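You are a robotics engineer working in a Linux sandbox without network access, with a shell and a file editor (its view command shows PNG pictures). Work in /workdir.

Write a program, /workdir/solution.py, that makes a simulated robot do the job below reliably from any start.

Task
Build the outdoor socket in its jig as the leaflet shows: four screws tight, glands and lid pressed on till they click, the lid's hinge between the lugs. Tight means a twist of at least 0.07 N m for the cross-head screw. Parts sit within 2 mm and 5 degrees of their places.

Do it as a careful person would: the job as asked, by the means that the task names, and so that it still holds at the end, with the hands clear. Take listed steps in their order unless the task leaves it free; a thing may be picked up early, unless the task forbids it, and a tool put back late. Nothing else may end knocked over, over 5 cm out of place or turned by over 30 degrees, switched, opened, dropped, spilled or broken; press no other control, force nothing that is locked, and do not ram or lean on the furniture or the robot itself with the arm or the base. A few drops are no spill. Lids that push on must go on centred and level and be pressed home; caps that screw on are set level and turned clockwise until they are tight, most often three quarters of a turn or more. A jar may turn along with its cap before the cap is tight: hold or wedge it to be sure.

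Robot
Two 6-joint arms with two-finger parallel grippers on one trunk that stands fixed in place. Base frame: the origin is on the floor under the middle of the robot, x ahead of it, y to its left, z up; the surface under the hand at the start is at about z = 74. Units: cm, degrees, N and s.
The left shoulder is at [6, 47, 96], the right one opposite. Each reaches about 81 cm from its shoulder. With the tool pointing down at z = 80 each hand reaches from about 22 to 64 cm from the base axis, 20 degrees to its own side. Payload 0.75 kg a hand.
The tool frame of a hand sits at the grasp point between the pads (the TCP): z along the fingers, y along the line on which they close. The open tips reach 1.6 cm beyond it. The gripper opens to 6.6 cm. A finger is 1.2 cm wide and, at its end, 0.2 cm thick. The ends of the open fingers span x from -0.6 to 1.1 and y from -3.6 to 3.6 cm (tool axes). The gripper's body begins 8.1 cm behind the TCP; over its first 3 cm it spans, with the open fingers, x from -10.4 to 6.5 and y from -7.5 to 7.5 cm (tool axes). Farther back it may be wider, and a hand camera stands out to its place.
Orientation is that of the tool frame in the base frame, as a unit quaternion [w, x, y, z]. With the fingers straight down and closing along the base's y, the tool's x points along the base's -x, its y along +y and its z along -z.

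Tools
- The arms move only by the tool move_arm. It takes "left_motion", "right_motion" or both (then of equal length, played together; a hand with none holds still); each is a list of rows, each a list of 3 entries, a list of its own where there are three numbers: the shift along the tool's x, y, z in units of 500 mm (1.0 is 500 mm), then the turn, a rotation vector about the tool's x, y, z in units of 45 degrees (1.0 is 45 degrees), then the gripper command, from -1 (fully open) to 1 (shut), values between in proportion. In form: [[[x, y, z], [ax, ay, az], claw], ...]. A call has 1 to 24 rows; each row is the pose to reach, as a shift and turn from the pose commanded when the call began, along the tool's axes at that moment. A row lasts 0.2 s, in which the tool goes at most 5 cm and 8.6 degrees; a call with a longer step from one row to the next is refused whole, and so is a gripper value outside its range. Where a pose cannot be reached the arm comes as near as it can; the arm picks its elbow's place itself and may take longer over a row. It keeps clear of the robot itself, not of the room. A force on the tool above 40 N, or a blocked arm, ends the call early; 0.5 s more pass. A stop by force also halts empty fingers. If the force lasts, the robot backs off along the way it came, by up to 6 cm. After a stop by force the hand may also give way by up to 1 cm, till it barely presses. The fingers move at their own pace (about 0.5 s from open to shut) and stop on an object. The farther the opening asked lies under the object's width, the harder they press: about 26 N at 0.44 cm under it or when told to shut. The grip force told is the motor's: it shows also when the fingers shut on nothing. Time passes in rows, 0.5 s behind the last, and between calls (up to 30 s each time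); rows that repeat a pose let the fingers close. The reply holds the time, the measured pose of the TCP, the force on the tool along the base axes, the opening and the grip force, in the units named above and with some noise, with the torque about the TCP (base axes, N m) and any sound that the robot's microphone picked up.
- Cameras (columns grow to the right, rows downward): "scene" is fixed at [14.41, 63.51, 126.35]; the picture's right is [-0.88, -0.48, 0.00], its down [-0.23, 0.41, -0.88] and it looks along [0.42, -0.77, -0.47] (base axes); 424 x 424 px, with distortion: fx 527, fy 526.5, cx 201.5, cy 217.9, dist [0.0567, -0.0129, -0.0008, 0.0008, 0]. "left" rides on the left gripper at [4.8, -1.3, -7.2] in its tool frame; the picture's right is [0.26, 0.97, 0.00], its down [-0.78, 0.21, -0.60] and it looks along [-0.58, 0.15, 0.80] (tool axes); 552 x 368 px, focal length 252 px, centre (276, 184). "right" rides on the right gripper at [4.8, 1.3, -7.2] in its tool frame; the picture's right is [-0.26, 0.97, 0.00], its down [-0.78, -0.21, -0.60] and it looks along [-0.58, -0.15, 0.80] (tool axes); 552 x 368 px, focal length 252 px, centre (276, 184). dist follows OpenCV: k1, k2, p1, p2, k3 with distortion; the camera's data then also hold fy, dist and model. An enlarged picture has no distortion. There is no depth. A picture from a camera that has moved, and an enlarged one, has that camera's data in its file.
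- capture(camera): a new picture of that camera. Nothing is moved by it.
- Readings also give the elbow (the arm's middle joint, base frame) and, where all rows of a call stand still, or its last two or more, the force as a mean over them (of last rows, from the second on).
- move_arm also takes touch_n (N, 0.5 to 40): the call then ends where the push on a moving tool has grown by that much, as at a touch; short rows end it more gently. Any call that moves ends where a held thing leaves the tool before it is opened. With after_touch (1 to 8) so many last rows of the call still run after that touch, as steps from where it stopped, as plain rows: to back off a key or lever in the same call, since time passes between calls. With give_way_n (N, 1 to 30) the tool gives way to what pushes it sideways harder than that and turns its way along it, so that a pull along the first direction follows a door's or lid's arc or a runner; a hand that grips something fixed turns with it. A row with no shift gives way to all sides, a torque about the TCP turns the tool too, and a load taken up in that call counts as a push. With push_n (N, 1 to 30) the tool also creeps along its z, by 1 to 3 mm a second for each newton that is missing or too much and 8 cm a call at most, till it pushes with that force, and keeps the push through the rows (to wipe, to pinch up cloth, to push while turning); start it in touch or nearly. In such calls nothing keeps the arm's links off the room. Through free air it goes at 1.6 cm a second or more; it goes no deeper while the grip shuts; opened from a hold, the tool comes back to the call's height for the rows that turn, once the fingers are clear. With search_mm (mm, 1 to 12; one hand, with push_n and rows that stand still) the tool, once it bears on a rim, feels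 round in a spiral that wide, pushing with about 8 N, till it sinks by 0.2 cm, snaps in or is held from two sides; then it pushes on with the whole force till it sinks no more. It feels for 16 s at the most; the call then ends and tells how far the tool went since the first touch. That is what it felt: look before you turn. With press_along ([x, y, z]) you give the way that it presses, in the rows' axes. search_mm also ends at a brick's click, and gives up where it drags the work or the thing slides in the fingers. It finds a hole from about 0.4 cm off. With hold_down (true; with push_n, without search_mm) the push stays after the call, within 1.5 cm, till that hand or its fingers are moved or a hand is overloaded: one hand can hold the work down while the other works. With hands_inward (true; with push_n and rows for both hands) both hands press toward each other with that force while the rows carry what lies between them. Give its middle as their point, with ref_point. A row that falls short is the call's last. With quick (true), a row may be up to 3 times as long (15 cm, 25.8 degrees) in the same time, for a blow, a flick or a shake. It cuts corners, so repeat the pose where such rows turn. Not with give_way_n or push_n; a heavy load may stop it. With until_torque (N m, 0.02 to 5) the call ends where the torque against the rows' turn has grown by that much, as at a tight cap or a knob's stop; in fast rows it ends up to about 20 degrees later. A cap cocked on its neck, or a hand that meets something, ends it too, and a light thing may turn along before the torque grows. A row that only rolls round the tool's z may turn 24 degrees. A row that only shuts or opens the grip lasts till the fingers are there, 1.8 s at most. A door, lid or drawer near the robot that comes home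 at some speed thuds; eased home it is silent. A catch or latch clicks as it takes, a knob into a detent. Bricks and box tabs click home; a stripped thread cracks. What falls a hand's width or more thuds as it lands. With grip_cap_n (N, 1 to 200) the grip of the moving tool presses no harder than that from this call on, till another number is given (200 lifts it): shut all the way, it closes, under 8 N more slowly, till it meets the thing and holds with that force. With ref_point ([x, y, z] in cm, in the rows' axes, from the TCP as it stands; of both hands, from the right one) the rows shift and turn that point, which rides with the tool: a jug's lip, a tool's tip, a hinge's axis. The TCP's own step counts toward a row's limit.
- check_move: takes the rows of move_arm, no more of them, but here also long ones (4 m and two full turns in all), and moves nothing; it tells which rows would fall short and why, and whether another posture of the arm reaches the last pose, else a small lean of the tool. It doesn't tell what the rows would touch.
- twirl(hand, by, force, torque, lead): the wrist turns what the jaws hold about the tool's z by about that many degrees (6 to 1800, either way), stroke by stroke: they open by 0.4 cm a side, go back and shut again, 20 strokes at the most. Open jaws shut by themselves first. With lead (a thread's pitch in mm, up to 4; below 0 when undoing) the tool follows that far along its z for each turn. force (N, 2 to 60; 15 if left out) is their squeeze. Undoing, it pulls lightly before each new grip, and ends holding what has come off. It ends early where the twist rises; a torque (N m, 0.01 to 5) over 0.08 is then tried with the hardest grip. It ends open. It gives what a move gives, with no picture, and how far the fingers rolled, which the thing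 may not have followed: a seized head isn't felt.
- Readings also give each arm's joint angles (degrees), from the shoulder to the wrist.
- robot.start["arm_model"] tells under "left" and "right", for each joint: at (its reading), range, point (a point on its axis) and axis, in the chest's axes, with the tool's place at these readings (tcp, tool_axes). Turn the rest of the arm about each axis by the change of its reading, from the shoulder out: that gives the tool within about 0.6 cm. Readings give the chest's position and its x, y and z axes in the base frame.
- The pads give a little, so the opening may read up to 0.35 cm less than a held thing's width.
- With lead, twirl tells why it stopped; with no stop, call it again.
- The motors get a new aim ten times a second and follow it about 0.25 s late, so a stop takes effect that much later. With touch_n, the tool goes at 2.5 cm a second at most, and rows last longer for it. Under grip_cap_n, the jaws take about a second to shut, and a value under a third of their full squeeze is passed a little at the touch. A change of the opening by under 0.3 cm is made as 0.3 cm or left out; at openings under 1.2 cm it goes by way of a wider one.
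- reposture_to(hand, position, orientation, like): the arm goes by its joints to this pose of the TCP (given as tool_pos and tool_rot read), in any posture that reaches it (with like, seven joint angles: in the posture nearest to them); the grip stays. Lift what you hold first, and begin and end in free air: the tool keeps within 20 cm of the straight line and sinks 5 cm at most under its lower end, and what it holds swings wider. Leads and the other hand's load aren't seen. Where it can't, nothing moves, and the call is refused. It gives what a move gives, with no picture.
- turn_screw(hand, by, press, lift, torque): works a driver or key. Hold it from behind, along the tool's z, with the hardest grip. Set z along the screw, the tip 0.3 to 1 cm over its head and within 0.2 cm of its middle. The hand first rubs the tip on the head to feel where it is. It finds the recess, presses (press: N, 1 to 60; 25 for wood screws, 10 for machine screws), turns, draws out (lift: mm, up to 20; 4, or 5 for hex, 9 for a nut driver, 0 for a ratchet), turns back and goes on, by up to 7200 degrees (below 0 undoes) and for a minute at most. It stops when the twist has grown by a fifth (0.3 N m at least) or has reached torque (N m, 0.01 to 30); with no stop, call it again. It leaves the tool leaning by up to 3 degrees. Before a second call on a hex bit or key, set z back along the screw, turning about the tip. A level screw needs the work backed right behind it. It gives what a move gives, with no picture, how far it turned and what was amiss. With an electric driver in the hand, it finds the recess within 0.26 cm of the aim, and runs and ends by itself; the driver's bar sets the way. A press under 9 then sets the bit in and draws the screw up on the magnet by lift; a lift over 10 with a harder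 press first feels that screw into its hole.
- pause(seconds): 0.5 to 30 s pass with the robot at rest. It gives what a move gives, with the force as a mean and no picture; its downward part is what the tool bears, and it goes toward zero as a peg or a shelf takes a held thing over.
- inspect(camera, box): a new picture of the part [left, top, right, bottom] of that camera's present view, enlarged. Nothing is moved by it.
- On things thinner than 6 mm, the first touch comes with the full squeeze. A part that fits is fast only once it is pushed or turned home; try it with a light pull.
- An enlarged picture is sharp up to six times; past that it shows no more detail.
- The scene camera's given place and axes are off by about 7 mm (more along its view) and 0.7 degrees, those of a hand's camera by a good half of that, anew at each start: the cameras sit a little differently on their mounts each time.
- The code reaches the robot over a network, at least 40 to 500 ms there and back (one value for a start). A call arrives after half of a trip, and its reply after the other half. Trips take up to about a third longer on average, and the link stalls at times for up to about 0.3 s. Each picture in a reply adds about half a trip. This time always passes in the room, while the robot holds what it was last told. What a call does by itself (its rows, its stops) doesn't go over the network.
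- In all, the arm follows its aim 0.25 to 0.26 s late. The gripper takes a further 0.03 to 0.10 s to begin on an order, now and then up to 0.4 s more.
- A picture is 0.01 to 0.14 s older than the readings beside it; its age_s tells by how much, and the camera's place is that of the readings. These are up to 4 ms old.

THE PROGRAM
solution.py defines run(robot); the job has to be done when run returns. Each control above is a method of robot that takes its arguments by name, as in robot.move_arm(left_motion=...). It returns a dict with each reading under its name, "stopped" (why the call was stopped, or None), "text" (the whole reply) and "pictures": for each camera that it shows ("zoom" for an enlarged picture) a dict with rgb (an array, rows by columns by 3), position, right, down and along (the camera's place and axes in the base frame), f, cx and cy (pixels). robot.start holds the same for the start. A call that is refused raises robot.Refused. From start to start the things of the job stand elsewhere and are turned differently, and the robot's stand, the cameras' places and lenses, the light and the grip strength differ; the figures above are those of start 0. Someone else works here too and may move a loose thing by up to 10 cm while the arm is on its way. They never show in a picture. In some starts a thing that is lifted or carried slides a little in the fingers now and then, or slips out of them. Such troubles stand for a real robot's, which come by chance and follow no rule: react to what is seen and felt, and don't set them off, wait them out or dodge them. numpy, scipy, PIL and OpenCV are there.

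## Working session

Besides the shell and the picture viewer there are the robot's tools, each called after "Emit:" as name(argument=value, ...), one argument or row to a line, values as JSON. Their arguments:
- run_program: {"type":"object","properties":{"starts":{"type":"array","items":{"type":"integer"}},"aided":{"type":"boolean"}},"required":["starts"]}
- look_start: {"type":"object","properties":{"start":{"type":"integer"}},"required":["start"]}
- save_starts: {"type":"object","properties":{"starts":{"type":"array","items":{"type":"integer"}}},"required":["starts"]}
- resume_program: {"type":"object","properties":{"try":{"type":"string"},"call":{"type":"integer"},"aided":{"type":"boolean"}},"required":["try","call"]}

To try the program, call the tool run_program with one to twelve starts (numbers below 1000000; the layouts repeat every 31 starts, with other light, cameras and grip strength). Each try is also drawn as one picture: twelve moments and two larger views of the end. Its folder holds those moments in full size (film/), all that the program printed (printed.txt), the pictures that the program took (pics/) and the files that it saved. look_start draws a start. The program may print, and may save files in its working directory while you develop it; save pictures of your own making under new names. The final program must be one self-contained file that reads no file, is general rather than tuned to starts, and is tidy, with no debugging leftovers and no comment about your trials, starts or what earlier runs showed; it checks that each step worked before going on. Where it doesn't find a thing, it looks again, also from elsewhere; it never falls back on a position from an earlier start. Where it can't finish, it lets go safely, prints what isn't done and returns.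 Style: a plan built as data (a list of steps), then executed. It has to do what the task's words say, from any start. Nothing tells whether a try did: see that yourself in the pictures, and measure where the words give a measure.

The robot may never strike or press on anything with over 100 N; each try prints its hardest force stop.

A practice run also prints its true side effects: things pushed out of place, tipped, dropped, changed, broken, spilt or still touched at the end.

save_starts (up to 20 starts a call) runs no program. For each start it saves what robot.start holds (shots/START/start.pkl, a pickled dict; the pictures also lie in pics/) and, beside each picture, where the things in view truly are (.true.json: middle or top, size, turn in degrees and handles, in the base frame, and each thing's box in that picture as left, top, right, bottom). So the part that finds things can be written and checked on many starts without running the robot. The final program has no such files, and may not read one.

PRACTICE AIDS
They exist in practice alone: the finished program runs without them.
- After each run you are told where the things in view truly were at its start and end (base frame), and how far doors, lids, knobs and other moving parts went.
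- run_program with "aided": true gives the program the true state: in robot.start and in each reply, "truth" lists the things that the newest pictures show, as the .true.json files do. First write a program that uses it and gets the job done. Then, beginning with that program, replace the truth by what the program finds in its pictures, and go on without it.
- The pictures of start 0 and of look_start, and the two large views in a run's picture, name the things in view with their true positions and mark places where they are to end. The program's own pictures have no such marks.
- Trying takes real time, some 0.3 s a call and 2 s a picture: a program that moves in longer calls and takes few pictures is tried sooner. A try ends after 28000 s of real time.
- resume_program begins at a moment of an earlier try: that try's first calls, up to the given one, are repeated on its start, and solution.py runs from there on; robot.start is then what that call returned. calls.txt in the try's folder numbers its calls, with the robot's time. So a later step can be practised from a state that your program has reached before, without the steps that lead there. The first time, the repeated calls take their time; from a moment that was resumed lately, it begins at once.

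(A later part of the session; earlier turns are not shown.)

```bash
cd /workdir && cat src/70_eyes.py src/80_hands.py
```

```text
# ---------------------------------------------------------------- looking

# Where a hand goes to look over the bench: side, TCP, heading and lean.
LOOKOUTS = [('right', (33, -12, 105), 0, 0), ('right', (36, -27, 106), 0, 0), ('left', (33, 12, 105), 0, 0),
            ('left', (38, 25, 104), 0, 0), ('right', (42, -8, 103), 10, 8), ('left', (46, 12, 103), -10, 8),
            ('right', (26, -14, 106), 0, -10), ('left', (25, 20, 106), 0, -10), ('left', (34, 4, 102), -30, 10),
            ('right', (34, -4, 102), 35, 10), ('right', (32, -24, 105), -25, 5), ('left', (34, 26, 104), 25, 5)]
STARES = [(23, True), (35, True), (10, True), (0, False), (15, False), (30, False)]    # the hand's lean, and its being flipped
CONTRASTS = {'white': ('slate', 'brown', 'blue'), 'blue': ('slate', 'brown', 'white', 'steel'), 'dark': ('white',), 'brown': ()}
SURE = 0.62      # share of its outline that a thing must show


def colour_masks(rgb, table):
    """Which pixels are blue, white, dark or brown beside the table's wood."""
    c = np.log(rgb + 8)
    c -= np.median(c[table], 0)
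    cool, light, green = c[..., 2] - c[..., 0], c[..., 1], c[..., 2] - c[..., 1]
    blue = (cool > 1.0) & (green > 0.55)
    return {'blue': blue, 'white': (cool > 0.22) & (light > -0.55) & ~blue,
            'dark': (cool > 0) & (light < -0.55) & ~blue,
            'brown': (light < -0.5) & (c[..., 0] - light > 0.03) & (cool < 0.45)}


class Eyes(Bench):
    """Finds the things in the pictures of the hands' cameras."""

    def calibrate(self, arm):
        """Finds how the camera sits on the hand from the fingers' outline, against the brightest that was behind it."""
        data = dict(self.robot.start['pictures'][arm.side])
        for k, (_, position, heading, lean) in enumerate(look for look in LOOKOUTS if look[0] == arm.side):
            self.travel(arm, pose(position, pointing(heading, lean)))
            data['rgb'] = np.maximum(data['rgb'], self.snap(arm).rgb)
            fit = refine(Picture(data), make_fingers(OPEN), inv(arm.camera), prior=spread(0.6, 1.0, 0.6, 0.6),
                         widths=(14, 10, 7, 4, 2, 1, 0.8), spacing=2)
            print('  calib', arm.side, fit.score, untwist(inv(arm.camera) @ inv(fit.T)))  # DEV
            if fit.score > 0.95 - 0.04 * k and norm(rotvec(fit.T @ arm.camera)) < 2:
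                arm.camera = inv(fit.T)
                return
        raise Trouble('the %s fingers do not show clearly' % arm.side)

    def snap(self, arm, points=None, margin=0.5):
        """A new picture, enlarged on these points."""
        box = np.r_[0, 0, arm.lens.size]
        if points is not None:
            C = apply(inv(arm.T @ arm.camera), points)
            u = np.clip(arm.lens.pixels(C), 0, arm.lens.size)
            half = (u.max(0) - u.min(0)) / 2 + margin * arm.lens.f / max(C[:, 2].mean(), 3)
            half = np.clip((half / arm.lens.size).max(), 1 / 12, 0.5) * arm.lens.size
            middle = np.clip((u.max(0) + u.min(0)) / 2, half, arm.lens.size - half)
            box = np.r_[middle - half, middle + half]
        return Picture(self.robot.inspect(camera=arm.side, box=[int(round(v)) for v in box])['pictures']['zoom'])

    def around(self, arm, thing, T):
        """The shapes that may hide a thing at T or lie behind it, in the camera's frame."""
        view = inv(arm.T @ arm.camera)
        shapes = [(make_fingers(round(arm.width, 2)), inv(arm.camera))]
        sight = apply(view @ T, thing.shape.centre)
        things = [(t, t.T) for t in self.placed(*(t for t, _ in thing.holds))]
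        for t, place in things + [(a.held, a.T @ a.grip) for a in self.arms if a.held]:
            centre = apply(view @ place, t.shape.centre)
            spans = np.degrees(t.radius / norm(centre) + thing.radius / norm(sight))
            if t is not thing and angle_between(centre, sight) < 1.2 * spans:
                shapes.append((t.shape, view @ place))
        return shapes

    def match(self, arm, pic, thing, guesses, reach, prior):
        """The pose within `reach` of one of the guesses that suits the picture best, in the camera's frame."""
        view = inv(arm.T @ arm.camera)
        scale = pic.f / max(apply(view @ guesses[0], thing.shape.centre)[2], 3)
        grain = float(np.clip(0.03 * thing.radius * scale, 1, 6))
        fine = max(0.028 * scale, 1.2)
        others = self.around(arm, thing, guesses[0])
        starts = [(view @ T, view @ T) for T in guesses]
        width = max(0.6 * reach * scale, 2)
        if width > 2.5 * grain or len(guesses) > 3:
            starts = sweep(pic, thing.look, [T for T, _ in starts], reach * scale, others, grain, keep=3)
            width = 2.2 * grain
        widths = np.geomspace(width, max(0.6 * grain, 1), 3)
        fits = [(refine(pic, thing.look, T, others, prior, mean, widths), mean) for T, mean in starts]
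        if not fits:
            return Fit(view @ guesses[0])
        best, mean = max(fits, key=lambda f: f[0].score * f[0].count / (f[0].count + 15))
        best = refine(pic, thing.look, best.T, others, prior, mean, (max(0.35 * grain, fine), fine), spacing=3)
        if len(guesses) > 1 and best.score > 0.4:
            quarters = [best.T @ turned(Z * a) for a in range(0, thing.period, 90)]
            best = max([refine(pic, thing.look, T, others, prior, T, (2 * fine, fine), 3) for T in quarters],
                       key=lambda f: f.evidence, default=best)
        whole = pic.pixels(apply(best.T, thing.spots))
        hidden = cast(others, pic.rays(whole))[0] < apply(best.T, thing.shape.centre)[2] - thing.radius
        best.shown = np.mean(pic.holds(whole) & ~hidden)
        return best

    @staticmethod
    def anchor(arm, thing, fit):
        """Corrects the hand's pose by a thing whose height and tilt are known, and a loose thing's pose by it."""
        def seen():
            return arm.T @ arm.camera @ fit.T

        arm.sighted = arm.q
        if thing.fixed:
            arm.tilt = thing.T[:3, :3] @ seen()[:3, :3].T @ arm.tilt
            arm.shift = arm.shift + (thing.T - seen())[:3, 3]
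            if fit.score > 0.75:
                arm.trusted = arm.shift, arm.tilt
        else:
            share = np.clip(10 * thing.radius / norm(fit.T[:3, 3]) - 0.6, 0, 1) * (not thing.tumbled)
            arm.tilt = rot(share * rotvec(swing(seen()[:3, :3] @ thing.up, Z))) @ arm.tilt
            arm.shift = arm.shift + Z * (thing.T - seen())[2, 3]
            thing.put(levelled(seen(), thing.up))

    def locate(self, arm, thing, slack=0.0, turn=0.0, sure=SURE):
        """Looks at a thing that should lie within `slack` cm and `turn` degrees of where it is thought to."""
        cm, degrees = arm.doubt()
        reach = 2 * cm + slack + np.radians(degrees) * norm(thing.middle - arm.T[:3, 3])
        pic = self.snap(arm, apply(thing.T, thing.look.points), reach + 0.2)
        dot = not thing.period and abs(thing.up[2]) > 0.9          # it shows neither a turn nor its distance
        yaws = [0] if dot else np.arange(-(turn // 8), turn // 8 + 1) * 8
        prior = spread(reach / 2, 0.02 if dot else reach / 2, degrees, degrees + turn / 2, thing.up)
        fit = self.match(arm, pic, thing, thing.spun(thing.T, yaws), reach, prior)
        found = fit.score > (0.4 if dot else sure) and fit.count > (20 if dot else 40)
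        if found and dot:
            thing.put(pose(self.on_ray(arm, fit.T[:3, 3], thing.T[2, 3]), thing.T))
        elif found:
            self.anchor(arm, thing, fit)
        return found

    @staticmethod
    def on_ray(arm, sight, height):
        """The point at that height which the camera sees in this direction of its own."""
        eye = arm.T @ arm.camera
        sight = eye[:3, :3] @ sight
        return eye[:3, 3] + sight * (height - eye[2, 3]) / sight[2]

    def regard(self, arm, slack=0.1, turn=1.0):
        """Looks how the part lies in the fingers."""
        thing, T = arm.held, arm.T @ arm.grip
        pic = self.snap(arm, apply(T, thing.focus), 0.7)
        fit = self.match(arm, pic, thing, [T], 2 * slack, spread(slack, slack, turn, turn))
        if fit.score < SURE + 0.05:
            moved = self.match(arm, pic, thing, [T], 0.8, spread(0.4, 0.4, 8, 8))
            if moved.evidence > fit.evidence + 0.08 * fit.count:
                fit = moved
        found = fit.score > SURE and fit.count > 40
        if found:
            arm.grip = arm.camera @ fit.T
        return found

    def ground(self, places, thing):
        """The height at which a thing would come to lie at each of these places."""
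        eye = np.array([45, 0, 1000.0])
        below = [(t.shape, pose(-eye) @ t.T) for t in (self.jig, self.stand, self.block, self.box, self.insert)
                 if t in self.placed(thing)]
        return eye[2] + (TABLE - eye[2]) * np.minimum(cast(below, at_height(places, TABLE) - eye)[0], 1)

    def spots(self, arm, pic, thing):
        """Places on the bench where the picture has a patch of the thing's colour and size."""
        view, cell = inv(arm.T @ arm.camera), 0.5
        grid = np.stack(np.meshgrid(np.arange(20, BACK, cell), np.arange(-44, 44, cell), indexing='ij'), -1)

        def pixels(z):
            return pic.pixels(apply(view, np.dstack([grid, np.broadcast_to(z, grid.shape[:2])])))

        rays = pic.rays(np.mgrid[2:pic.size[1]:4, 2:pic.size[0]:4].reshape(2, -1).T[:, ::-1])
        _, material, owner = cast([(make_fingers(round(arm.width, 2)), inv(arm.camera))] +
                                  [(t.shape, view @ t.T) for t in self.placed(thing) if t.colour], rays)
        hidden = (owner >= 0) & ~np.isin(material, [MATERIAL[m] for m in CONTRASTS[thing.colour] if thing.fallen])
        hidden = cv2.dilate(hidden.reshape((pic.size[1] + 1) // 4, -1).astype(np.uint8), np.ones((3, 3)))
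        hidden = cv2.resize(hidden, tuple(pic.size), interpolation=cv2.INTER_NEAREST) > 0
        u = pixels(TABLE)
        u = u[pic.holds(u)].astype(int)
        u = u[~hidden[u[:, 1], u[:, 0]]]
        if len(u) < 50:
            return []
        mask = colour_masks(pic.smooth, (u[:, 1], u[:, 0]))[thing.colour] & ~hidden
        if thing.fallen:
            body, base = apply(thing.rests[0], thing.shape.points), self.ground(grid.reshape(-1, 2), thing)
        else:
            body, base = thing.shape.solids[0].points, np.full(grid.size // 2, thing.height)
        base = base.reshape(grid.shape[:2])
        u = pixels(base + body[:, 2].mean()).astype(np.float32)
        top = cv2.remap(mask.astype(np.float32), u[..., 0], u[..., 1], cv2.INTER_LINEAR)
        size = np.sqrt(np.prod(np.ptp(body[:, :2], axis=0))) / cell
        top = cv2.morphologyEx(top, cv2.MORPH_CLOSE, np.ones((int(min(size, 10)) | 1,) * 2), borderValue=0)
        patch = cv2.GaussianBlur(top, (0, 0), 0.35 * size) - 0.8 * cv2.GaussianBlur(top, (0, 0), 0.9 * size)
        if thing.fallen:
            patch /= 1 + (norm(grid - thing.last_seen[:2], axis=2) / 25) ** 2
        found = []
        while len(found) < 5 and patch.max() > (0.05 if thing.fallen else 0.09):
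            best = np.unravel_index(patch.argmax(), patch.shape)
            patch[norm(grid - grid[best], axis=2) < max(size * cell, 2)] = 0
            found.append(flat(*grid[best], base[best]))
        return found

    def likely(self, arm, pic, thing):
        """Poses at which a wide picture may show the thing, the best first."""
        fits = [self.match(arm, pic, thing, thing.facings(T, 12), 1 + 0.4 * thing.radius, spread(3, 1.5, 3, 10))
                for T in self.spots(arm, pic, thing)]
        fits = sorted((f for f in fits if f.shown > 0.6 and f.score > 0.4), key=lambda f: -f.score)
        return [arm.T @ arm.camera @ f.T for f in fits[:2]]

    def discover(self, arm, pic, thing):
        """Looks for a thing in a wide picture, and makes sure of it in an enlarged one."""
        for T in self.likely(arm, pic, thing):
            close = self.snap(arm, apply(T, thing.shape.points), 1.2)
            fit = self.match(arm, close, thing, thing.facings(T, 10), 1.0, spread(3, 3, 1 + arm.doubt()[1], 10))
            seen = arm.T @ arm.camera @ fit.T
            upright = angle_between(seen[:3, 2], Z) < 10 and abs(seen[2, 3] - thing.height) < 3.5
            if fit.score > SURE and fit.shown > 0.6 and upright:
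                fit.T = fit.T @ turned(Z * (wrap(yaw_of(seen), thing.period) - yaw_of(seen)))
                thing.T = pose(Z * thing.height)
                self.anchor(arm, thing, fit)
                return True
        return False

    def recover(self, arm, pic, thing):
        """Looks for a thing that may have fallen on any of its sides, and on top of something."""
        for T in self.spots(arm, pic, thing):
            reach = 1 + 0.3 * thing.radius
            close = self.snap(arm, apply(T, prism(ring(thing.radius, 8), 0, thing.radius)), reach)
            fits = [(self.match(arm, close, thing, thing.facings(T @ rest, 12), reach, spread(2, 1.2, 7, 10, rest[2, :3])), rest)
                    for rest in thing.rests]
            fit, rest = max(fits, key=lambda f: f[0].evidence)
            if fit.score > SURE and fit.shown > 0.6 and fit.count > 40:
                thing.T = seen = arm.T @ arm.camera @ fit.T
                up = max((alike[2, :3] for alike in thing.alike(rest)), key=lambda up: up @ seen[2, :3])
                height = min(TABLE, *self.ground(thing.middle[None, :2], thing), key=lambda z: abs(z + rest[2, 3] - seen[2, 3]))
                if angle_between(up, seen[2, :3]) < 12 and abs(height + rest[2, 3] - seen[2, 3]) < 0.5 + 1.2 / thing.radius:
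                    thing.T = levelled(pose(self.on_ray(arm, fit.T[:3, 3], height + rest[2, 3]), seen), up)
                return True
        return False

    def viewpoints(self, point, distance):
        """Arms with postures from which their cameras look down on a point from different sides, the steepest first."""
        found, best = [], []
        for arm, (lean, flipped), heading in itertools.product(self.arms, STARES, range(-60, 91, 30)):
            R = pointing(heading * arm.sign, lean) @ rot(Z * 180 * flipped)
            sight = R @ arm.camera[:3, :3] @ unit(np.array([0, -0.25, 1]))
            q = arm.solve(pose(point - distance * sight - R @ arm.camera[:3, 3], R), spare=5)
            if q is not None and not arm.held and self.room(self.balls(arm, q, OPEN), self.placed()) > 2.5:
                found.append((angle_between(sight, -Z) + 0.1 * arm.apart(q, arm.q), sight, arm, q))
        for view in sorted(found, key=lambda f: f[0]):
            if all(angle_between(view[1], other[1]) > 20 for other in best):
                best.append(view)
        return [view[2:] for view in best[:2]]

    def search(self, things):
        """Looks over the bench from one place after another, first where they were last, till all of these things are found."""
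        lost = [t for t in things if t.T is None]
        views = [view for t in lost if t.last_seen is not None for view in self.viewpoints(t.last_seen, 26)]
        views += [(getattr(self, side), pose(position, pointing(heading, lean))) for side, position, heading, lean in LOOKOUTS]
        for arm, place in views:
            if all(t.T is not None for t in things):
                return
            if not arm.held and arm.claw > -1:
                arm.jaws(OPEN)
            self.travel(arm, place)
            pic = self.snap(arm)
            if self.jig.fixed and self.in_view(arm, self.jig):
                self.locate(arm, self.jig, sure=0.55)
            for thing in things:
                if thing.T is None and (self.recover if thing.fallen else self.discover)(arm, pic, thing) and thing is self.jig:
                    self.square_up(arm)
        lost = [t.name for t in things if t.T is None]
        if lost:
            raise Trouble('could not find the ' + ', the '.join(lost))

    def square_up(self, arm):
        """Takes the jig, which is bolted square to the bench, as the measure of all directions."""
        turn = rot(Z * -wrap(yaw_of(self.jig.T), 90))
        arm.tilt = turn @ arm.tilt
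        self.jig.T = pose(arm.T[:3, 3] + turn @ (self.jig.T - arm.T)[:3, 3])
        self.jig.fixed = True

    @staticmethod
    def in_view(arm, thing):
        C = apply(inv(arm.T @ arm.camera), thing.middle)
        return C[2] > 5 and arm.lens.holds(arm.lens.pixels(C), 0)

# ---------------------------------------------------------------- picking up and setting down

RELAYS = [(x, y) for x in (29, 32, 35, 38, 41, 44) for y in range(-18, 19, 3)]


class Hands(Eyes):
    """Picks parts up, and passes them from hand to hand or from grip to grip by way of the table."""

    def risk(self, arm, part, grip, T, obstacles, seated=False):
        """How awkward it is for an arm to hold a part at T, coming from above or along the seat's axis; inf if it cannot."""
        tool = T @ grip.T
        if tool[2, 2] > -0.15:
            return np.inf
        drop, lift, opening = (T[:3, 2] * grip.drop, T[:3, 2] * part.lift, grip.loose) if seated else (0, Z * 3, grip.opening)
        q = arm.solve(pose(drop) @ tool, spare=2.5)
        above = None if q is None else arm.solve(pose(lift) @ tool, q, spare=2.5)
        if above is None or np.abs(above - q).max() > 45:
            return np.inf
        balls = np.vstack([self.balls(arm, p, opening, False) for p in (q, above)])
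        tips, body = (self.room(balls[which], obstacles, False) for which in (balls[:, 3] == 0, balls[:, 3] > 0))
        if tips < part.gap or body < 0 or balls[:, 2].min() < TABLE - 0.1 and part is not self.gasket:
            return np.inf
        cramp = min(arm.leeway(q), arm.leeway(above), 15)
        straight = min(abs(q[4]), abs(above[4]))
        near = 0.3 / (min(tips, 2) - part.gap + 0.2) + 1 / (min(body, 2.5) + 0.3) - 0.35
        near += 2.5 * max(1.5 - self.room(balls[balls[:, 3] > 0], [t for t in obstacles if t is self.driver]), 0)
        stretch = max(45 - q[2], 0) / 20 + 250 / min(q[2], above[2]) ** 2
        return near + 3 / cramp + max(20 - straight, 0) / 10 + grip.cost / 2 + seated * (stretch + grip.drop_cost)

    def choices(self, part, ways, poses, seated=False):
        """For each arm and grip that can hold the part in one of these poses: the least risk, and that pose."""
        obstacles, found = self.placed(part), {}
        for arm in self.arms:
            with arm.as_at_jig() if seated else contextlib.nullcontext():
                for grip, T in itertools.product(ways, poses):
                    risk = self.risk(arm, part, grip, T, obstacles, seated)
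                    if risk < found.get((arm, grip), (np.inf,))[0]:
                        found[arm, grip] = risk, T
        return found

    def relays(self, part, rests, away=0.0):
        """Poses on the table at free places that both hands reach, at least so far from where the part is."""
        def space(place):
            ball = np.array([[*place, TABLE + 5, 0]])
            return min([6.0] + [t.shape.distance(apply(inv(t.T), ball[:, :3] - Z * h))[0] - part.radius
                                for t in self.placed(part) for h in (4.5, 2)])

        def rank(place):
            far = max(norm(arm.shoulder[:2] - place) for arm in self.arms)
            return max(far - 56, 0) + 2 * (6 - space(place)) + 0.05 * norm(part.T[:2, 3] - place)

        best = []
        for place in sorted(RELAYS, key=rank):
            if space(place) > 1.5 and norm(part.T[:2, 3] - place) > away and all(norm(np.subtract(place, p)) > 5 for p in best):
                best.append(place)
        return [T for place in best[:4] for rest in rests
                for T in part.facings(flat(*place, TABLE) @ rest, 60 if part.round and rest[2, 2] > 0.9 else 15)]

    def first_move(self, part, starts, ends, relays):
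        """The arm, the grip, the poses between which to move the part, and whether that is one of the ends and no relay."""
        def cheapest(options, poses, bound):
            """The best of these ways to hold the part that also works in one of the poses."""
            found = (bound,)
            for (arm, grip), (risk, T) in options:
                for place in poses if risk + grip.cost / 2 + 0.35 < found[0] else ():
                    if not grip.rough or place[2, :3] @ T[2, :3] > 0.95:
                        found = min(found, (risk + self.risk(arm, part, grip, place, obstacles), arm, grip, T, place),
                                    key=lambda f: f[0])
            return found

        obstacles = self.placed(part)
        best = min(((risk + ends[key][0], *key, T, ends[key][1], True) for key, (risk, T) in starts.items() if key in ends),
                   key=lambda move: move[0], default=(np.inf,))
        starts, ends = (sorted(options.items(), key=lambda option: option[1][0]) for options in (starts, ends))
        for relay in relays if starts and ends else ():
            poses = part.alike(relay)[::2 if part.round else 1]
            onward = cheapest(ends, poses, best[0] - starts[0][1][0] - 0.5)
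            there = cheapest(starts, poses, best[0] - onward[0] - 0.2) if len(onward) > 1 else ()
            if len(there) > 1:
                best = (there[0] + onward[0] + 0.2, *there[1:], False)
        return best[1:]

    def plan(self, part, aside=False):
        """The next move with a part: the arm, the grip, the pose to bring it to, and whether that is its seat.

        None if there is no way.  With `aside` the part is only to be put elsewhere on the table.
        """
        pinches = part.pinches()
        starts = {**self.choices(part, part.grips, part.alike(part.T)), **self.choices(part, pinches, [part.T])}
        ends = self.choices(part, part.grips, part.alike(self.jig.T @ part.seat)[:None if part.round else 1], True)
        upright = [rest for rest in part.rests if rest[2, 2] > 0.9]
        same = [max(part.rests, key=lambda rest: max(T[2, :3] @ part.up for T in part.alike(rest)))] * bool(part.tumbled)
        better = [rest for rest in part.rests if 0.5 < rest[2, 2] - part.up[2] < 1.6]
        if aside:
            ends = {(arm, copy.copy(grip)): end for (arm, grip), end in ends.items()}
        move = self.first_move(part, starts, ends, self.relays(part, upright + same, 12 * aside))
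        seated = bool(move) and move[-1]
        if not move and starts and ends and better:
            ends = self.choices(part, [grip for grip in pinches if not grip.rough],
                                [T for relay in self.relays(part, better)[::2] for T in part.alike(relay)[::1 + 3 * part.round]])
            move = self.first_move(part, starts, ends, self.relays(part, same))
        if not move:
            return None
        arm, grip, start, goal, _ = move
        grip.cost += 0.3                       # so that another one gets its turn if this one fails
        grip = copy.copy(grip)
        grip.T = inv(part.T) @ start @ grip.T
        return arm, grip, goal @ inv(start) @ part.T, seated

    def carrier(self, part):
        """The stand if the part is on it, else the part itself."""
        return self.stand if any(held is part for held, _ in self.stand.holds) else part

    def holder(self, thing):
        return next((arm for arm in self.arms if arm.held is thing), None)

    def pick(self, arm, part, grip):
        """Takes hold of a part and lifts it.  Gives False if it lies elsewhere than was thought."""
        def above(height):
            """The tool's pose on its way in, where the fingers' ends are so far over the part's top."""
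            T = part.T @ grip.T
            return T @ pose(Z * (height + part.heights.max() - apply(T, TIP)[2]) / T[2, 2])

        before, hover = part.T, above(2.5)
        arm.jaws(grip.opening)
        self.travel(arm, hover if arm.solve(hover) is not None else pose(Z * 3) @ part.T @ grip.T)
        carrier = self.carrier(part)
        if not (self.locate(arm, carrier, 1.0, 8) and (carrier is part or self.locate(arm, part, 0.4, 8))):
            carrier.lose()
            return False
        moved = untwist(inv(before) @ part.T)
        if norm(moved[:3]) > 2.5 or norm(moved[3:]) > 20 or self.risk(arm, part, grip, part.T, self.placed(part)) == np.inf:
            return False
        for _ in range(4):
            arm.go(above(0.6), rest=2)
            if not self.locate(arm, part, 0.1):
                return False
            if norm(arm.off(above(0.6))) < 0.3:
                break
        goal = part.T @ grip.T
        floor = part.heights.min() if part.tumbled else TABLE
        dig = floor - apply(goal, hand_cloud(grip.opening, arm.sign)[:, :3])[:, 2].min()
        if dig > -0.3 * part.tumbled:
            arm.settle(pose(Z * (dig + 0.3)) @ goal, within=0.15, depth=0.15)
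            arm.feel(pose(Z * dig) @ goal, -Z, 0.6, step=0.12)
        else:
            arm.settle(goal, goal[:3, 2], within=0.15, depth=0.1, tries=8)
        tool = arm.T
        arm.jaws(0, part.squeeze)
        if not grip.least < arm.width < grip.width + 0.3:
            arm.jaws(grip.opening)
            arm.go(above(2))
            return False
        arm.held, arm.grip, arm.grasped = part, inv(tool) @ part.T, arm.width
        arm.grip[1, 3] = inv(grip.T)[1, 3]
        for thing in self.things:
            thing.hold([h for h in thing.holds if thing is not part and h[0] is not part])
        arm.go(pose(Z * 3) @ arm.T, step=0.6, rest=2)
        arm.lifted = arm.q
        if not grip.rough:
            self.regard(arm, 0.15, 2)
        return True

    def release(self, arm, opening):
        part, arm.held = arm.held, None
        part.T = arm.T @ arm.grip
        arm.jaws(opening)
        return part

    def set_down(self, arm, grip, T):
        """Sets the held part on the table."""
        part = arm.held
        self.travel(arm, pose(Z * 3) @ T @ inv(arm.grip))
        if not grip.rough:
            self.regard(arm)
        tool = T @ inv(arm.grip)
        arm.go(pose(Z * 1.0) @ tool, step=0.5)
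        arm.feel(tool, -Z, 1.2, apply(arm.grip, part.shape.centre))
        arm.push([np.zeros(3)])
        self.release(arm, grip.opening)
        part.T, part.fallen = levelled(pose(np.r_[part.T[:2, 3], T[2, 3]], part.T), T[2, :3]), True
        arm.go(pose(Z * 3.5) @ arm.T, rest=2)
        if not self.locate(arm, part, 0.8, 48 if grip.rough else 8):
            part.lose()

    def put_down(self, arm):
        """Sets the held part on the table in the easiest way that there is."""
        part, grip = arm.held, copy.copy(self.errand[1])
        part.T, grip.T = arm.T @ arm.grip, inv(arm.grip)
        obstacles = self.placed(part)
        poses = [T for relay in self.relays(part, part.rests) for T in part.alike(relay)[::1 + part.round]]
        risks = [self.risk(arm, part, grip, T, obstacles) + 3 * (1 - T[2, 2]) for T in poses]
        if min(risks, default=np.inf) < np.inf:
            self.set_down(arm, grip, poses[np.argmin(risks)])
```

```bash
cd /workdir && cat src/83_driver.py src/85_job.py src/88_plan.py src/90_run.py
```

```text
# ---------------------------------------------------------------- the electric driver

DRIVER_GRIPS = [Grip(4.2, 6.0, z, heading, 82, True, 0.4, 0, z / 10 + abs(heading) / 5)
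                for z in (15.5, 17, 18.5) for heading in (0, -4, 4, -8, 8, -12, 12)]


class Driving(Hands):
    """Works the electric driver.  The hand holds it from the side, so that its camera sees the bit."""

    def comfort(self, arm, poses, opening, obstacles):
        """How much room the joints and the hand have in these tool poses; below 0 if they will not do."""
        q, least = arm.solve(poses[0]), 3.0
        for T in poses:
            q = None if q is None else arm.solve(T, q)
            if q is None:
                return -9.0
            room = self.room(self.balls(arm, q, opening, False), obstacles)
            least = min(least, (arm.leeway(q) - 2) / 4, (abs(q[4]) - 15) / 8, room)
        return least

    def take_driver(self):
        driver = self.driver

        def poses(grip):
            T = driver.T @ grip.T
            return [T, T @ pose(-Z * 7), pose(Z * 8.5) @ T]

        def merit(arm, grip):
            return self.comfort(arm, poses(grip), grip.opening, self.placed(driver)) - grip.cost

        self.search([driver])
        arm, grip = max(itertools.product(self.arms, DRIVER_GRIPS), key=lambda way: merit(*way))
        arm.jaws(grip.opening)
        self.travel(arm, poses(grip)[1])
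        if not self.locate(arm, driver, 1.0, 8):
            driver.lose()
            raise Trouble('the driver is not where it was')
        grip = max(DRIVER_GRIPS, key=lambda grip: merit(arm, grip))
        driver.hold([])
        for back in (5, 3.2):
            arm.go(driver.T @ grip.T @ pose(-Z * back), rest=2)
            self.locate(arm, driver, 0.2)
        T = driver.T @ grip.T
        arm.settle(T, T[:3, 2], within=0.12, depth=0.12)
        tool, self.at_block = arm.T, (arm.shift, arm.tilt)
        arm.jaws(0)
        arm.held, arm.grip, arm.grasped = driver, inv(tool) @ driver.T, arm.width
        arm.go(pose(Z * 8.5) @ tool, step=0.7, rest=2)
        self.regard(arm, 0.3, 5)
        return arm

    def stance(self, arm, tip, stroke=np.zeros(3), headings=range(-80, 81, 10)):
        """The driver's pose with its bit at that point, turned so that the arm has most room there and after a stroke."""
        def merit(T):
            poses = [pose(shift) @ T @ inv(arm.grip) for shift in (Z * 5, Z * 0, stroke)]
            return self.comfort(arm, poses, arm.width, obstacles) - abs(yaw_of(T) - np.median(headings)) / 200

        obstacles = self.placed()
        return max((flat(*tip, heading) for heading in headings), key=merit)

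    @staticmethod
    def behind(part, way):
        """Where the bit comes down to push a part that way."""
        points = apply(part.T, part.shape.points)
        tip = part.middle + way * (((points - part.middle) @ way).min() - 0.8)
        return np.r_[tip[:2], part.heights.min() + min(np.ptp(part.heights) / 5, 0.35)]

    def clearing(self, part):
        """The nearest place where a hand gets at a part from many sides, and to which it can slide straight."""
        def free(shift):
            points = [apply(pose(shift * k) @ part.T, part.spots) + Z * 0.3 for k in np.linspace(0, 1, 10)]
            gaps = [self.room(np.c_[p, np.zeros(len(p))], obstacles, False) for p in points]
            bit = self.behind(part, unit(shift)) + np.outer(np.arange(0.5, 9, 0.5), Z)
            return (all(gap > min(gaps[0] - 0.05 + 0.15 * k, 0.25 if raised else 1.0) for k, gap in enumerate(gaps)) and
                    self.room(np.c_[bit, np.zeros(len(bit))], obstacles) > 0.35)

        def sides(shift):
            T = flat(*(part.middle + shift)[:2], TABLE + min(np.ptp(part.heights) * 0.8, 3.6))
            return len({heading for heading, grip in probes for arm in self.arms
                        if self.risk(arm, part, grip, T, obstacles) < 1.8})

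        obstacles, raised = self.placed(part), part.heights.min() > TABLE + 0.5
        probes = [(heading, grip) for heading in range(-90, 91, 15) for grip in grips(0, OPEN, 0, (heading,), (22, 36, 48))]
        for shift in (np.r_[way, 0] * far for far in range(3, 28, 2) for way in ring(1, 24)):
            if free(shift) and sides(shift) >= 5:
                return part.middle + shift
        raise Trouble('there is no room to move the %s to' % part.name)

    def rake(self, part):
        """Pushes a part along with the driver's bit, stroke by stroke, to where a hand reaches it."""
        def stroke():
            way = (goal - part.middle) * (1, 1, 0)
            return self.behind(part, unit(way)), unit(way) * min(norm(way) + 1, 4.2)

        goal, part.fallen = self.clearing(part), True
        arm = self.holder(self.driver) or self.take_driver()
        for _ in range(20):
            if norm((goal - part.middle)[:2]) < 1.5:
                return
            T = self.stance(arm, *stroke())
            self.travel(arm, pose(Z * 3) @ T @ inv(arm.grip), 1.0)
            self.regard(arm)
            before = part.middle
            if not self.locate(arm, part, 1.0, 16):
                raise Trouble('the %s does not show' % part.name)
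            goal = goal + part.middle - before
            tip, shift = stroke()
            tool = pose(tip, T) @ inv(arm.grip)
            for step in (Z * 3, Z * 0, shift, shift * 0.85, shift * 0.85 + Z * 3):
                arm.go(pose(step) @ tool, step=0.4)
            part.T = pose(shift * 0.6) @ part.T
            if part.heights.min() > TABLE + 0.5 or not self.locate(arm, part, 2.0, 56):
                part.lose()
                self.search([part])
                if self.plan(part):
                    return

# ---------------------------------------------------------------- the job

SEEKING = np.vstack([[0, 0], ring(0.18, 5)[[0, 2, 4, 1, 3]], ring(0.35, 7)[[0, 3, 6, 2, 5, 1, 4]]])    # strokes across a hole
# Places along the foot of the terminal strip where it may be pushed, each with the direction that it faces.
SHOVES = [(s * np.array(p), s * out) for s in (-1, 1)
          for p, out in (((1.7, 0, 0), X), ((-1.1, 0.8, 0), Y), ((0, 0.8, 0), Y), ((1.1, 0.8, 0), Y))]


class Job(Driving):
    """The steps of the leaflet."""

    errand = at_block = None
    retried = False

    def calibrate_cameras(self):
        for arm in self.arms:
            self.calibrate(arm)

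    def survey(self):
        self.search(self.things[:8])

    def fetch(self, part, aside=False):
        """Gets a part into a hand that can seat it, and gives that arm, the grip and the seat.  Or only puts it aside."""
        self.stow_driver()
        arm = self.holder(part)
        self.retried = bool(arm) and not self.retried
        if arm:
            self.travel(arm, arm.lifted)
            self.regard(arm, 0.3, 4)
            if not self.retried:
                self.put_down(arm)
        for _ in range(14):
            if not self.holder(part):
                self.search([self.carrier(part)])
                self.errand = self.plan(part, aside)
                if not self.errand:
                    self.make_way(part)
                    continue
                if not self.pick(self.errand[0], part, self.errand[1]):
                    continue
            arm, grip, goal, last = self.errand
            if not last:
                self.set_down(arm, grip, goal)
            if last or aside:
                return arm, grip, goal
        raise Trouble('could not get hold of the ' + part.name)

    def make_way(self, part):
        """Puts aside what keeps the hands from a part or its seat, or else rakes the part out to where they reach it."""
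        for other in (self.strip, self.gasket, self.insert, self.lid):
            if other is not part and other.T is not None and not other.fixed:
                T, other.T = other.T, None
                helps = self.plan(part)
                other.T = T
                if helps and self.plan(other, True):
                    self.fetch(other, True)
                    return
        if self.carrier(part) is not part or not self.choices(part, part.grips, part.alike(self.jig.T @ part.seat), True):
            raise Trouble('there is no way to bring the %s to its place' % part.name)
        self.rake(part)
        self.stow_driver()

    def sight_jig(self, arm, tool):
        """Corrects the hand's pose by the jig, from a place near `tool` where the held part hides little of it."""
        def merit(T):
            q = arm.solve(T, goal, spare=1)
            if q is None or self.room(self.balls(arm, q, arm.width), self.placed()) < 1.5:
                return -np.inf
            view = inv(T @ arm.camera)
            points = apply(view @ self.jig.T, self.jig.spots)
            shapes = [(make_fingers(round(arm.width, 2)), inv(arm.camera)), (arm.held.shape, inv(arm.camera) @ arm.grip)]
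            shown = arm.lens.holds(arm.lens.pixels(points)) & (cast(shapes, points)[2] < 0)
            return min(shown.mean(), 0.6) - 0.006 * arm.apart(q, goal)

        goal = arm.solve(tool, spare=-90)
        views = [pose((x, y, z)) @ tool for x in (-8, -4, -2, 0, 2, 4) for y in (-8, -4, 0, 4, 8) for z in (0, 3)]
        for k, T in enumerate(sorted(views, key=merit, reverse=True)[:4]):
            self.travel(arm, arm.solve(T, goal, spare=-90))
            if self.locate(arm, self.jig, sure=0.6 - 0.04 * k):
                return
            arm.forget()
        raise Trouble('the jig does not show')

    def line_up(self, arm, seat, height, reference, within=0.08, blind=False):
        """Brings the held part to rest on the axis of its seat, that far from it.  `blind`: the view may be lost there."""
        part, way, place = arm.held, -seat[:3, 2], inv(reference.T) @ seat
        for attempt in range(6):
            self.regard(arm)
            if not self.locate(arm, reference, sure=0.45) and not (blind and arm.doubt()[0] < 0.3):
                arm.forget()
                raise Trouble('the %s does not show' % reference.name)
            T, point = reference.T @ place @ pose(Z * height) @ inv(arm.grip), apply(arm.grip, Z * part.shape.low[2])
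            off = arm.off(T, point)
            print('  line up', off.round(2), rotvec(arm.T @ inv(T)).round(1))  # DEV
            if arm.near(T, way, point, within * 1.2 + attempt ** 2 / 100, 0.25) and norm(rotvec(arm.T @ inv(T))) < 1.2 + attempt / 5:
                return T, point
            arm.settle(T, way, point, within * (1 + attempt / 4))
        raise Trouble('the %s cannot be lined up' % part.name)

    def bring(self, part):
        """Fetches a part and holds it before its seat."""
        arm, grip, seat = self.fetch(part)
        tool = seat @ pose(Z * part.lift) @ inv(arm.grip)
        self.sight_jig(arm, tool)
        self.travel(arm, tool)
        return arm, grip, seat

    def leave(self, arm, grip, seat, away=4.0):
        """Lets go of a part at its seat and backs off."""
        part = self.release(arm, grip.loose)
        part.T, part.fixed = seat, True
        arm.go(pose(seat[:3, 2] * away) @ arm.T, step=0.6, rest=2)
        arm.jaws(OPEN)

    def spot(self, arm, part, reference):
        """Where a part is seen to lie that should be in its seat or near it.  None if it does not show."""
        if not self.locate(arm, reference, sure=0.45):
            return None
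        pic = self.snap(arm, apply(part.T, part.shape.points), 1.0)
        prior = spread(0.3, 0.3, 6, 4) if part.period else spread(0.3, 0.02, 4, 4)
        fit = self.match(arm, pic, part, [part.T] * 2, 0.6, prior)
        return arm.T @ arm.camera @ fit.T if fit.score > 0.55 and fit.count > 60 else None

    def sits(self, arm, part, reference, across=0.2, up=0.25, tilt=3.0, seat=None):
        """Looks whether a part lies in its seat, and notes where it is."""
        seat, seen = part.T if seat is None else seat, self.spot(arm, part, reference)
        for arm, q in self.viewpoints(part.middle, 18) if seen is None else ():
            self.travel(arm, q)
            seen = self.spot(arm, part, self.jig)
            if seen is not None:
                break
        if seen is None:
            raise Trouble('the %s does not show in its place' % part.name)
        off = untwist(inv(seat) @ seen)
        print('  misfit', part.name, off)  # DEV
        part.fixed = norm(off[:2]) < across and abs(off[2]) < up and norm(off[3:]) < tilt
        part.T = seat if part.fixed else seen
        return part.fixed

    def verify(self, arm, part, *limits):
        if not self.sits(arm, part, self.jig, *limits):
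            raise Trouble('the %s does not sit right' % part.name)

    def build_in(self, part):
        """From now on the jig is known by the looks of this part too."""
        self.jig.hold(self.jig.holds + [(part, inv(self.jig.T) @ part.T)])

    def press_home(self, arm, way, point, forces):
        """Pushes ever harder till there is a click."""
        T = arm.T
        for force in forces:
            arm.push([way * force * k for k in (0.7, 0.85, 1)], point, T)
            print('   press', force, arm.off(T, point).round(2), arm.force.round(1))  # DEV
            if 'snap' in arm.heard:
                break
        arm.push([way * force * k for k in (0.6, 0.3, 0)], point, arm.T)
        return 'snap' in arm.heard

    def poke(self, arm, spot):
        """Presses down on a spot under the hand with the shut fingers till there is a click."""
        point = min((TIP + X * x for x in (-0.48, 0.48)), key=lambda p: apply(arm.T, p)[2])
        T = pose(spot - apply(arm.T, point)) @ arm.T
        arm.jaws(0)
        arm.settle(pose(Z * 0.9) @ T, point=point, within=0.15)
        arm.feel(T, -Z, 0.3, point)
        clicked = self.press_home(arm, -Z, point, (10, 15, 20, 25, 30, 34))
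        arm.go(pose(Z * 4) @ T, step=0.6, rest=2)
        arm.jaws(OPEN)
        return clicked

    def seat_box(self):
        arm, grip, seat = self.bring(self.box)
        _, point = self.line_up(arm, seat, 5.9, self.jig, 0.1)
        arm.feel(seat @ inv(arm.grip), -Z, 0.4, point, force=5, step=0.4)
        self.leave(arm, grip, seat)
        self.verify(arm, self.box)
        self.build_in(self.box)

    def lay_strip(self):
        """Lets the strip go over its pocket: lower down the fingers have no room to open."""
        arm, grip, seat = self.bring(self.strip)
        self.line_up(arm, seat, 4.0, self.jig, 0.12)
        self.line_up(arm, seat, grip.drop, self.jig, 0.04, blind=True)
        self.leave(arm, grip, seat, 5.0)
        self.sits(arm, self.strip, self.box, 0.25, 0.2, 4)

    def nudge_strip(self):
        """If the strip has caught on the rim of its pocket, pushes it with the driver's bit till it drops in."""
        def tool(tip, z):
            return pose(apply(seat, np.r_[np.clip(tip[:2], -2.25, 2.25), z]), upright) @ inv(arm.grip)

        strip = self.strip
        if strip.fixed:
            return
        seat = min(strip.alike(self.jig.T @ strip.seat), key=lambda T: norm(rotvec(inv(T) @ strip.T)))
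        arm = self.holder(self.driver) or self.take_driver()
        upright = self.stance(arm, seat[:3, 3])
        self.travel(arm, tool(X, 7.5))
        for k in range(16):
            self.regard(arm)
            if self.sits(arm, strip, self.jig, 0.25, 0.2, 4, seat):
                break
            now = inv(seat) @ strip.T
            spot, out = max(SHOVES, key=lambda s: (apply(now, s[0]) - s[0]) @ (s[1] * (1, 1.6, 0) + 0.5 * Z))
            over = max((apply(now, spot) - spot) @ out, 0)
            touch = apply(now, spot + Z) + 0.28 * out
            start, end = touch + 0.3 * out, touch - (over + 0.06 + 0.01 * k) * out
            print('  shove', spot, 'over %.2f' % over, start.round(2), end.round(2))  # DEV
            tip = arm.grip[:3, 3]
            arm.go(tool(start, 3.2), rest=2)
            arm.settle(tool(start, 2.3), point=tip, within=0.1)
            arm.go(tool(start, 0.75), step=0.3, rest=2)
            print('   down', arm.off(tool(start, 0.75), tip).round(2), arm.force)  # DEV
            arm.go(tool(end, 0.75), step=0.08, rest=2)
            print('   end', arm.off(tool(end, 0.75), tip).round(2), arm.force)  # DEV
            arm.go(tool(start, 0.9), step=0.2)
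            arm.go(tool(start, 3.2), step=0.5, rest=2)
        arm.go(tool(X, 3.2))
        arm.go(tool(X, 7.5), rest=2)
        if not strip.fixed:
            raise Trouble('the terminal strip does not drop into its pocket')

    def seat_gland(self, number):
        gland = self.glands[number]
        arm, grip, seat = self.bring(gland)
        _, point = self.line_up(arm, seat, 1.2, self.jig, 0.06)
        T, way, arm.heard = seat @ inv(arm.grip), -seat[:3, 2], ''
        inside = (arm.feel(T, way, 0.3, point, force=4) < 0.6 or
                  arm.wriggle(pose(-way * 0.4) @ T, way, point, SEEKING @ seat[:3, :2].T, 0.2))
        if not (inside and self.press_home(arm, way, point, (10, 14, 18, 22, 26))):
            arm.go(seat @ pose(Z * gland.lift) @ inv(arm.grip), step=0.4)
            raise Trouble('the %s did not click' % gland.name)
        self.leave(arm, grip, seat, gland.lift)

    def seat_gasket(self):
        arm, grip, seat = self.bring(self.gasket)
        self.line_up(arm, seat, 1.3, self.jig, 0.12)
        self.line_up(arm, seat, grip.drop, self.jig, 0.06)
        self.leave(arm, grip, seat)
        self.verify(arm, self.gasket)
        self.build_in(self.gasket)

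    def seat_insert(self):
        arm, grip, seat = self.bring(self.insert)
        self.line_up(arm, seat, 3.5, self.jig, 0.2)
        _, point = self.line_up(arm, seat, 1.0, self.jig, 0.05)
        arm.feel(seat @ inv(arm.grip), -Z, 0.3, point, force=4)
        self.leave(arm, grip, seat)
        self.verify(arm, self.insert)
        self.build_in(self.insert)

    def seat_screw(self, number):
        screw = self.screws[number]
        arm, grip, seat = self.bring(screw)
        for k in range(8):
            T, point = self.line_up(arm, pose(np.r_[0.35 * SEEKING[max(k - 2, 0)], 0]) @ seat, 1.5, self.jig, 0.04)
            if arm.feel(pose(-Z * 1.5) @ T, -Z, 0.0, point, force=2.0, step=0.25) < 0.38:
                break
            arm.go(pose(Z * 0.3) @ T, step=0.4)
        else:
            raise Trouble('%s does not go into its hole' % screw.name)
        self.leave(arm, grip, seat)
        self.verify(arm, screw, 0.25, 0.3, 20)

    def drive(self, number):
        """Runs a screw in till the driver's clutch clicks."""
        screw = self.screws[number]
        arm = self.holder(self.driver) or self.take_driver()
        hole = apply(self.jig.T, screw.seat[:3, 3])
        head = self.stance(arm, hole)
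        self.travel(arm, pose(Z * 2) @ head @ inv(arm.grip))
        if self.locate(arm, self.jig, sure=0.45) and self.locate(arm, screw, 0.2):
            head[:2, 3] += np.clip(screw.T[:3, 3] - hole, -0.08, 0.08)[:2]
        _, tip = self.line_up(arm, head, 0.6, self.jig, 0.15)
        T = head @ inv(arm.grip)
        for _ in range(4):
            arm.settle(pose(-Z * 0.1) @ T, point=tip, within=0.08, depth=0.15)
            arm.feel(T, -Z, 1.0, tip, force=1.5)
            if arm.near(T, Z, tip, 0.2, 1.0):
                break
        arm.heard, forces = '', np.linspace(2, 12, 5)
        for _ in range(8):
            arm.push([-Z * force for force in forces], tip, pose(Z * arm.off(T, tip)[2]) @ T, rest=10)
            forces = [12]
            if 'click' in arm.heard:
                break
        sunk = arm.near(pose(-Z * 0.8) @ T, Z, tip, 0.3, 0.25)
        print('   drive', arm.off(T, tip), arm.force)  # DEV
        arm.push([-Z * 6, -Z * 2], tip)
        unwound = arm.T @ arm.grip @ turned(Z * 3) @ inv(arm.grip)
        arm.go(unwound, step=0.3, rest=2)
        arm.go(pose(Z * 1.8) @ unwound, step=0.25, rest=2)
        if 'click' not in arm.heard or not sunk:
            raise Trouble('%s did not run in tight' % screw.name)
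        screw.T = pose(hole - Z * 0.43)

    def stow_driver(self):
        arm = self.holder(self.driver)
        if not arm:
            return
        arm.shift, arm.tilt = self.at_block
        self.bore.T = self.block.T
        mouth = self.stance(arm, self.bore.T[:3, 3], -Z * BORE_DEPTH, yaw_of(self.block.T) + np.arange(-15, 16, 3))
        self.travel(arm, pose(Z * 2.5) @ mouth @ inv(arm.grip))
        if not self.locate(arm, self.bore, 1.2):
            raise Trouble('the hole in the tool block does not show')
        above, tip = self.line_up(arm, pose(self.bore.T[:3, 3], mouth), 0.8, self.bore, 0.12)
        if arm.feel(pose(-Z * (0.8 + BORE_DEPTH)) @ above, -Z, 0.8, tip, force=3.5, step=0.4) > 1:
            arm.go(above, step=0.5)
            raise Trouble('the driver does not go into the tool block')
        arm.push([np.zeros(3)])
        self.release(arm, OPEN)
        self.driver.T = pose(self.bore.T[:3, 3] - Z * BORE_DEPTH, levelled(self.driver.T))
        self.driver.hold([(self.block, inv(self.driver.T) @ self.block.T)])
        arm.go(arm.T @ pose(-Z * 7), rest=2)

    def seat_lid(self):
        arm, grip, seat = self.bring(self.lid)
        self.line_up(arm, seat, 1.8, self.jig, 0.15)
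        _, point = self.line_up(arm, seat, 0.9, self.jig, 0.05)
        T, arm.heard = seat @ inv(arm.grip), ''
        if arm.feel(T, -Z, 0.2, point, force=4) > 0.38 and not arm.wriggle(T, -Z, point, SEEKING @ seat[:3, :2].T, 0.35):
            arm.go(pose(Z * self.lid.lift) @ T, step=0.4)
            raise Trouble('the lid does not go on')
        self.leave(arm, grip, seat)
        if 'snap' not in arm.heard and not self.poke(arm, apply(seat, Z * 0.95)):
            self.lid.fixed = False
            raise Trouble('the lid did not click')
        self.verify(arm, self.lid, 0.25, 0.4, 9)

    def clear_hands(self):
        for arm in self.arms:
            self.park(arm)

    def give_up(self):
        """Puts down what the hands hold and takes them clear."""
        for arm in self.arms:
            with contextlib.suppress(Trouble, self.robot.Refused):
                if arm.held is self.driver:
                    self.stow_driver()
                elif arm.held:
                    self.put_down(arm)
                self.park(arm)


# ---------------------------------------------------------------- the plan

PLAN = [
    ('see how the cameras sit', Job.calibrate_cameras),
    ('find the jig, the parts and the driver', Job.survey),
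    ('set the box into the jig', Job.seat_box),
    ('lay the terminal strip into the box', Job.lay_strip),
    ('get the terminal strip into its pocket', Job.nudge_strip),
    ('press in the right gland', Job.seat_gland, 0),
    ('press in the left gland', Job.seat_gland, 1),
    ('lay the gasket on the box', Job.seat_gasket),
    ('set the insert on the gasket', Job.seat_insert),
    *[('stand screw %d in its hole' % (k + 1), Job.seat_screw, k) for k in range(4)],
    *[('drive screw %d tight' % (k + 1), Job.drive, k) for k in (0, 3, 1, 2)],
    ('put the driver back', Job.stow_driver),
    ('press the lid on', Job.seat_lid),
    ('take the hands clear', Job.clear_hands),
]


def attempt(job, task, step, arguments):
    """Does a step, and again if it goes wrong.  Tells whether it worked in the end."""
    for _ in range(4):
        try:
            step(job, *arguments)
            return True
        except (Trouble, job.robot.Refused) as trouble:
            print('Trying to %s: %s' % (task, trouble))
    return False


def run(robot):
    job = Job(robot)
    for number, (task, step, *arguments) in enumerate(PLAN):
        if not attempt(job, task, step, arguments):
            job.give_up()
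            print('Not done: ' + '; '.join(left[0] for left in PLAN[number:]))
            return
    print('The socket is built.')
```

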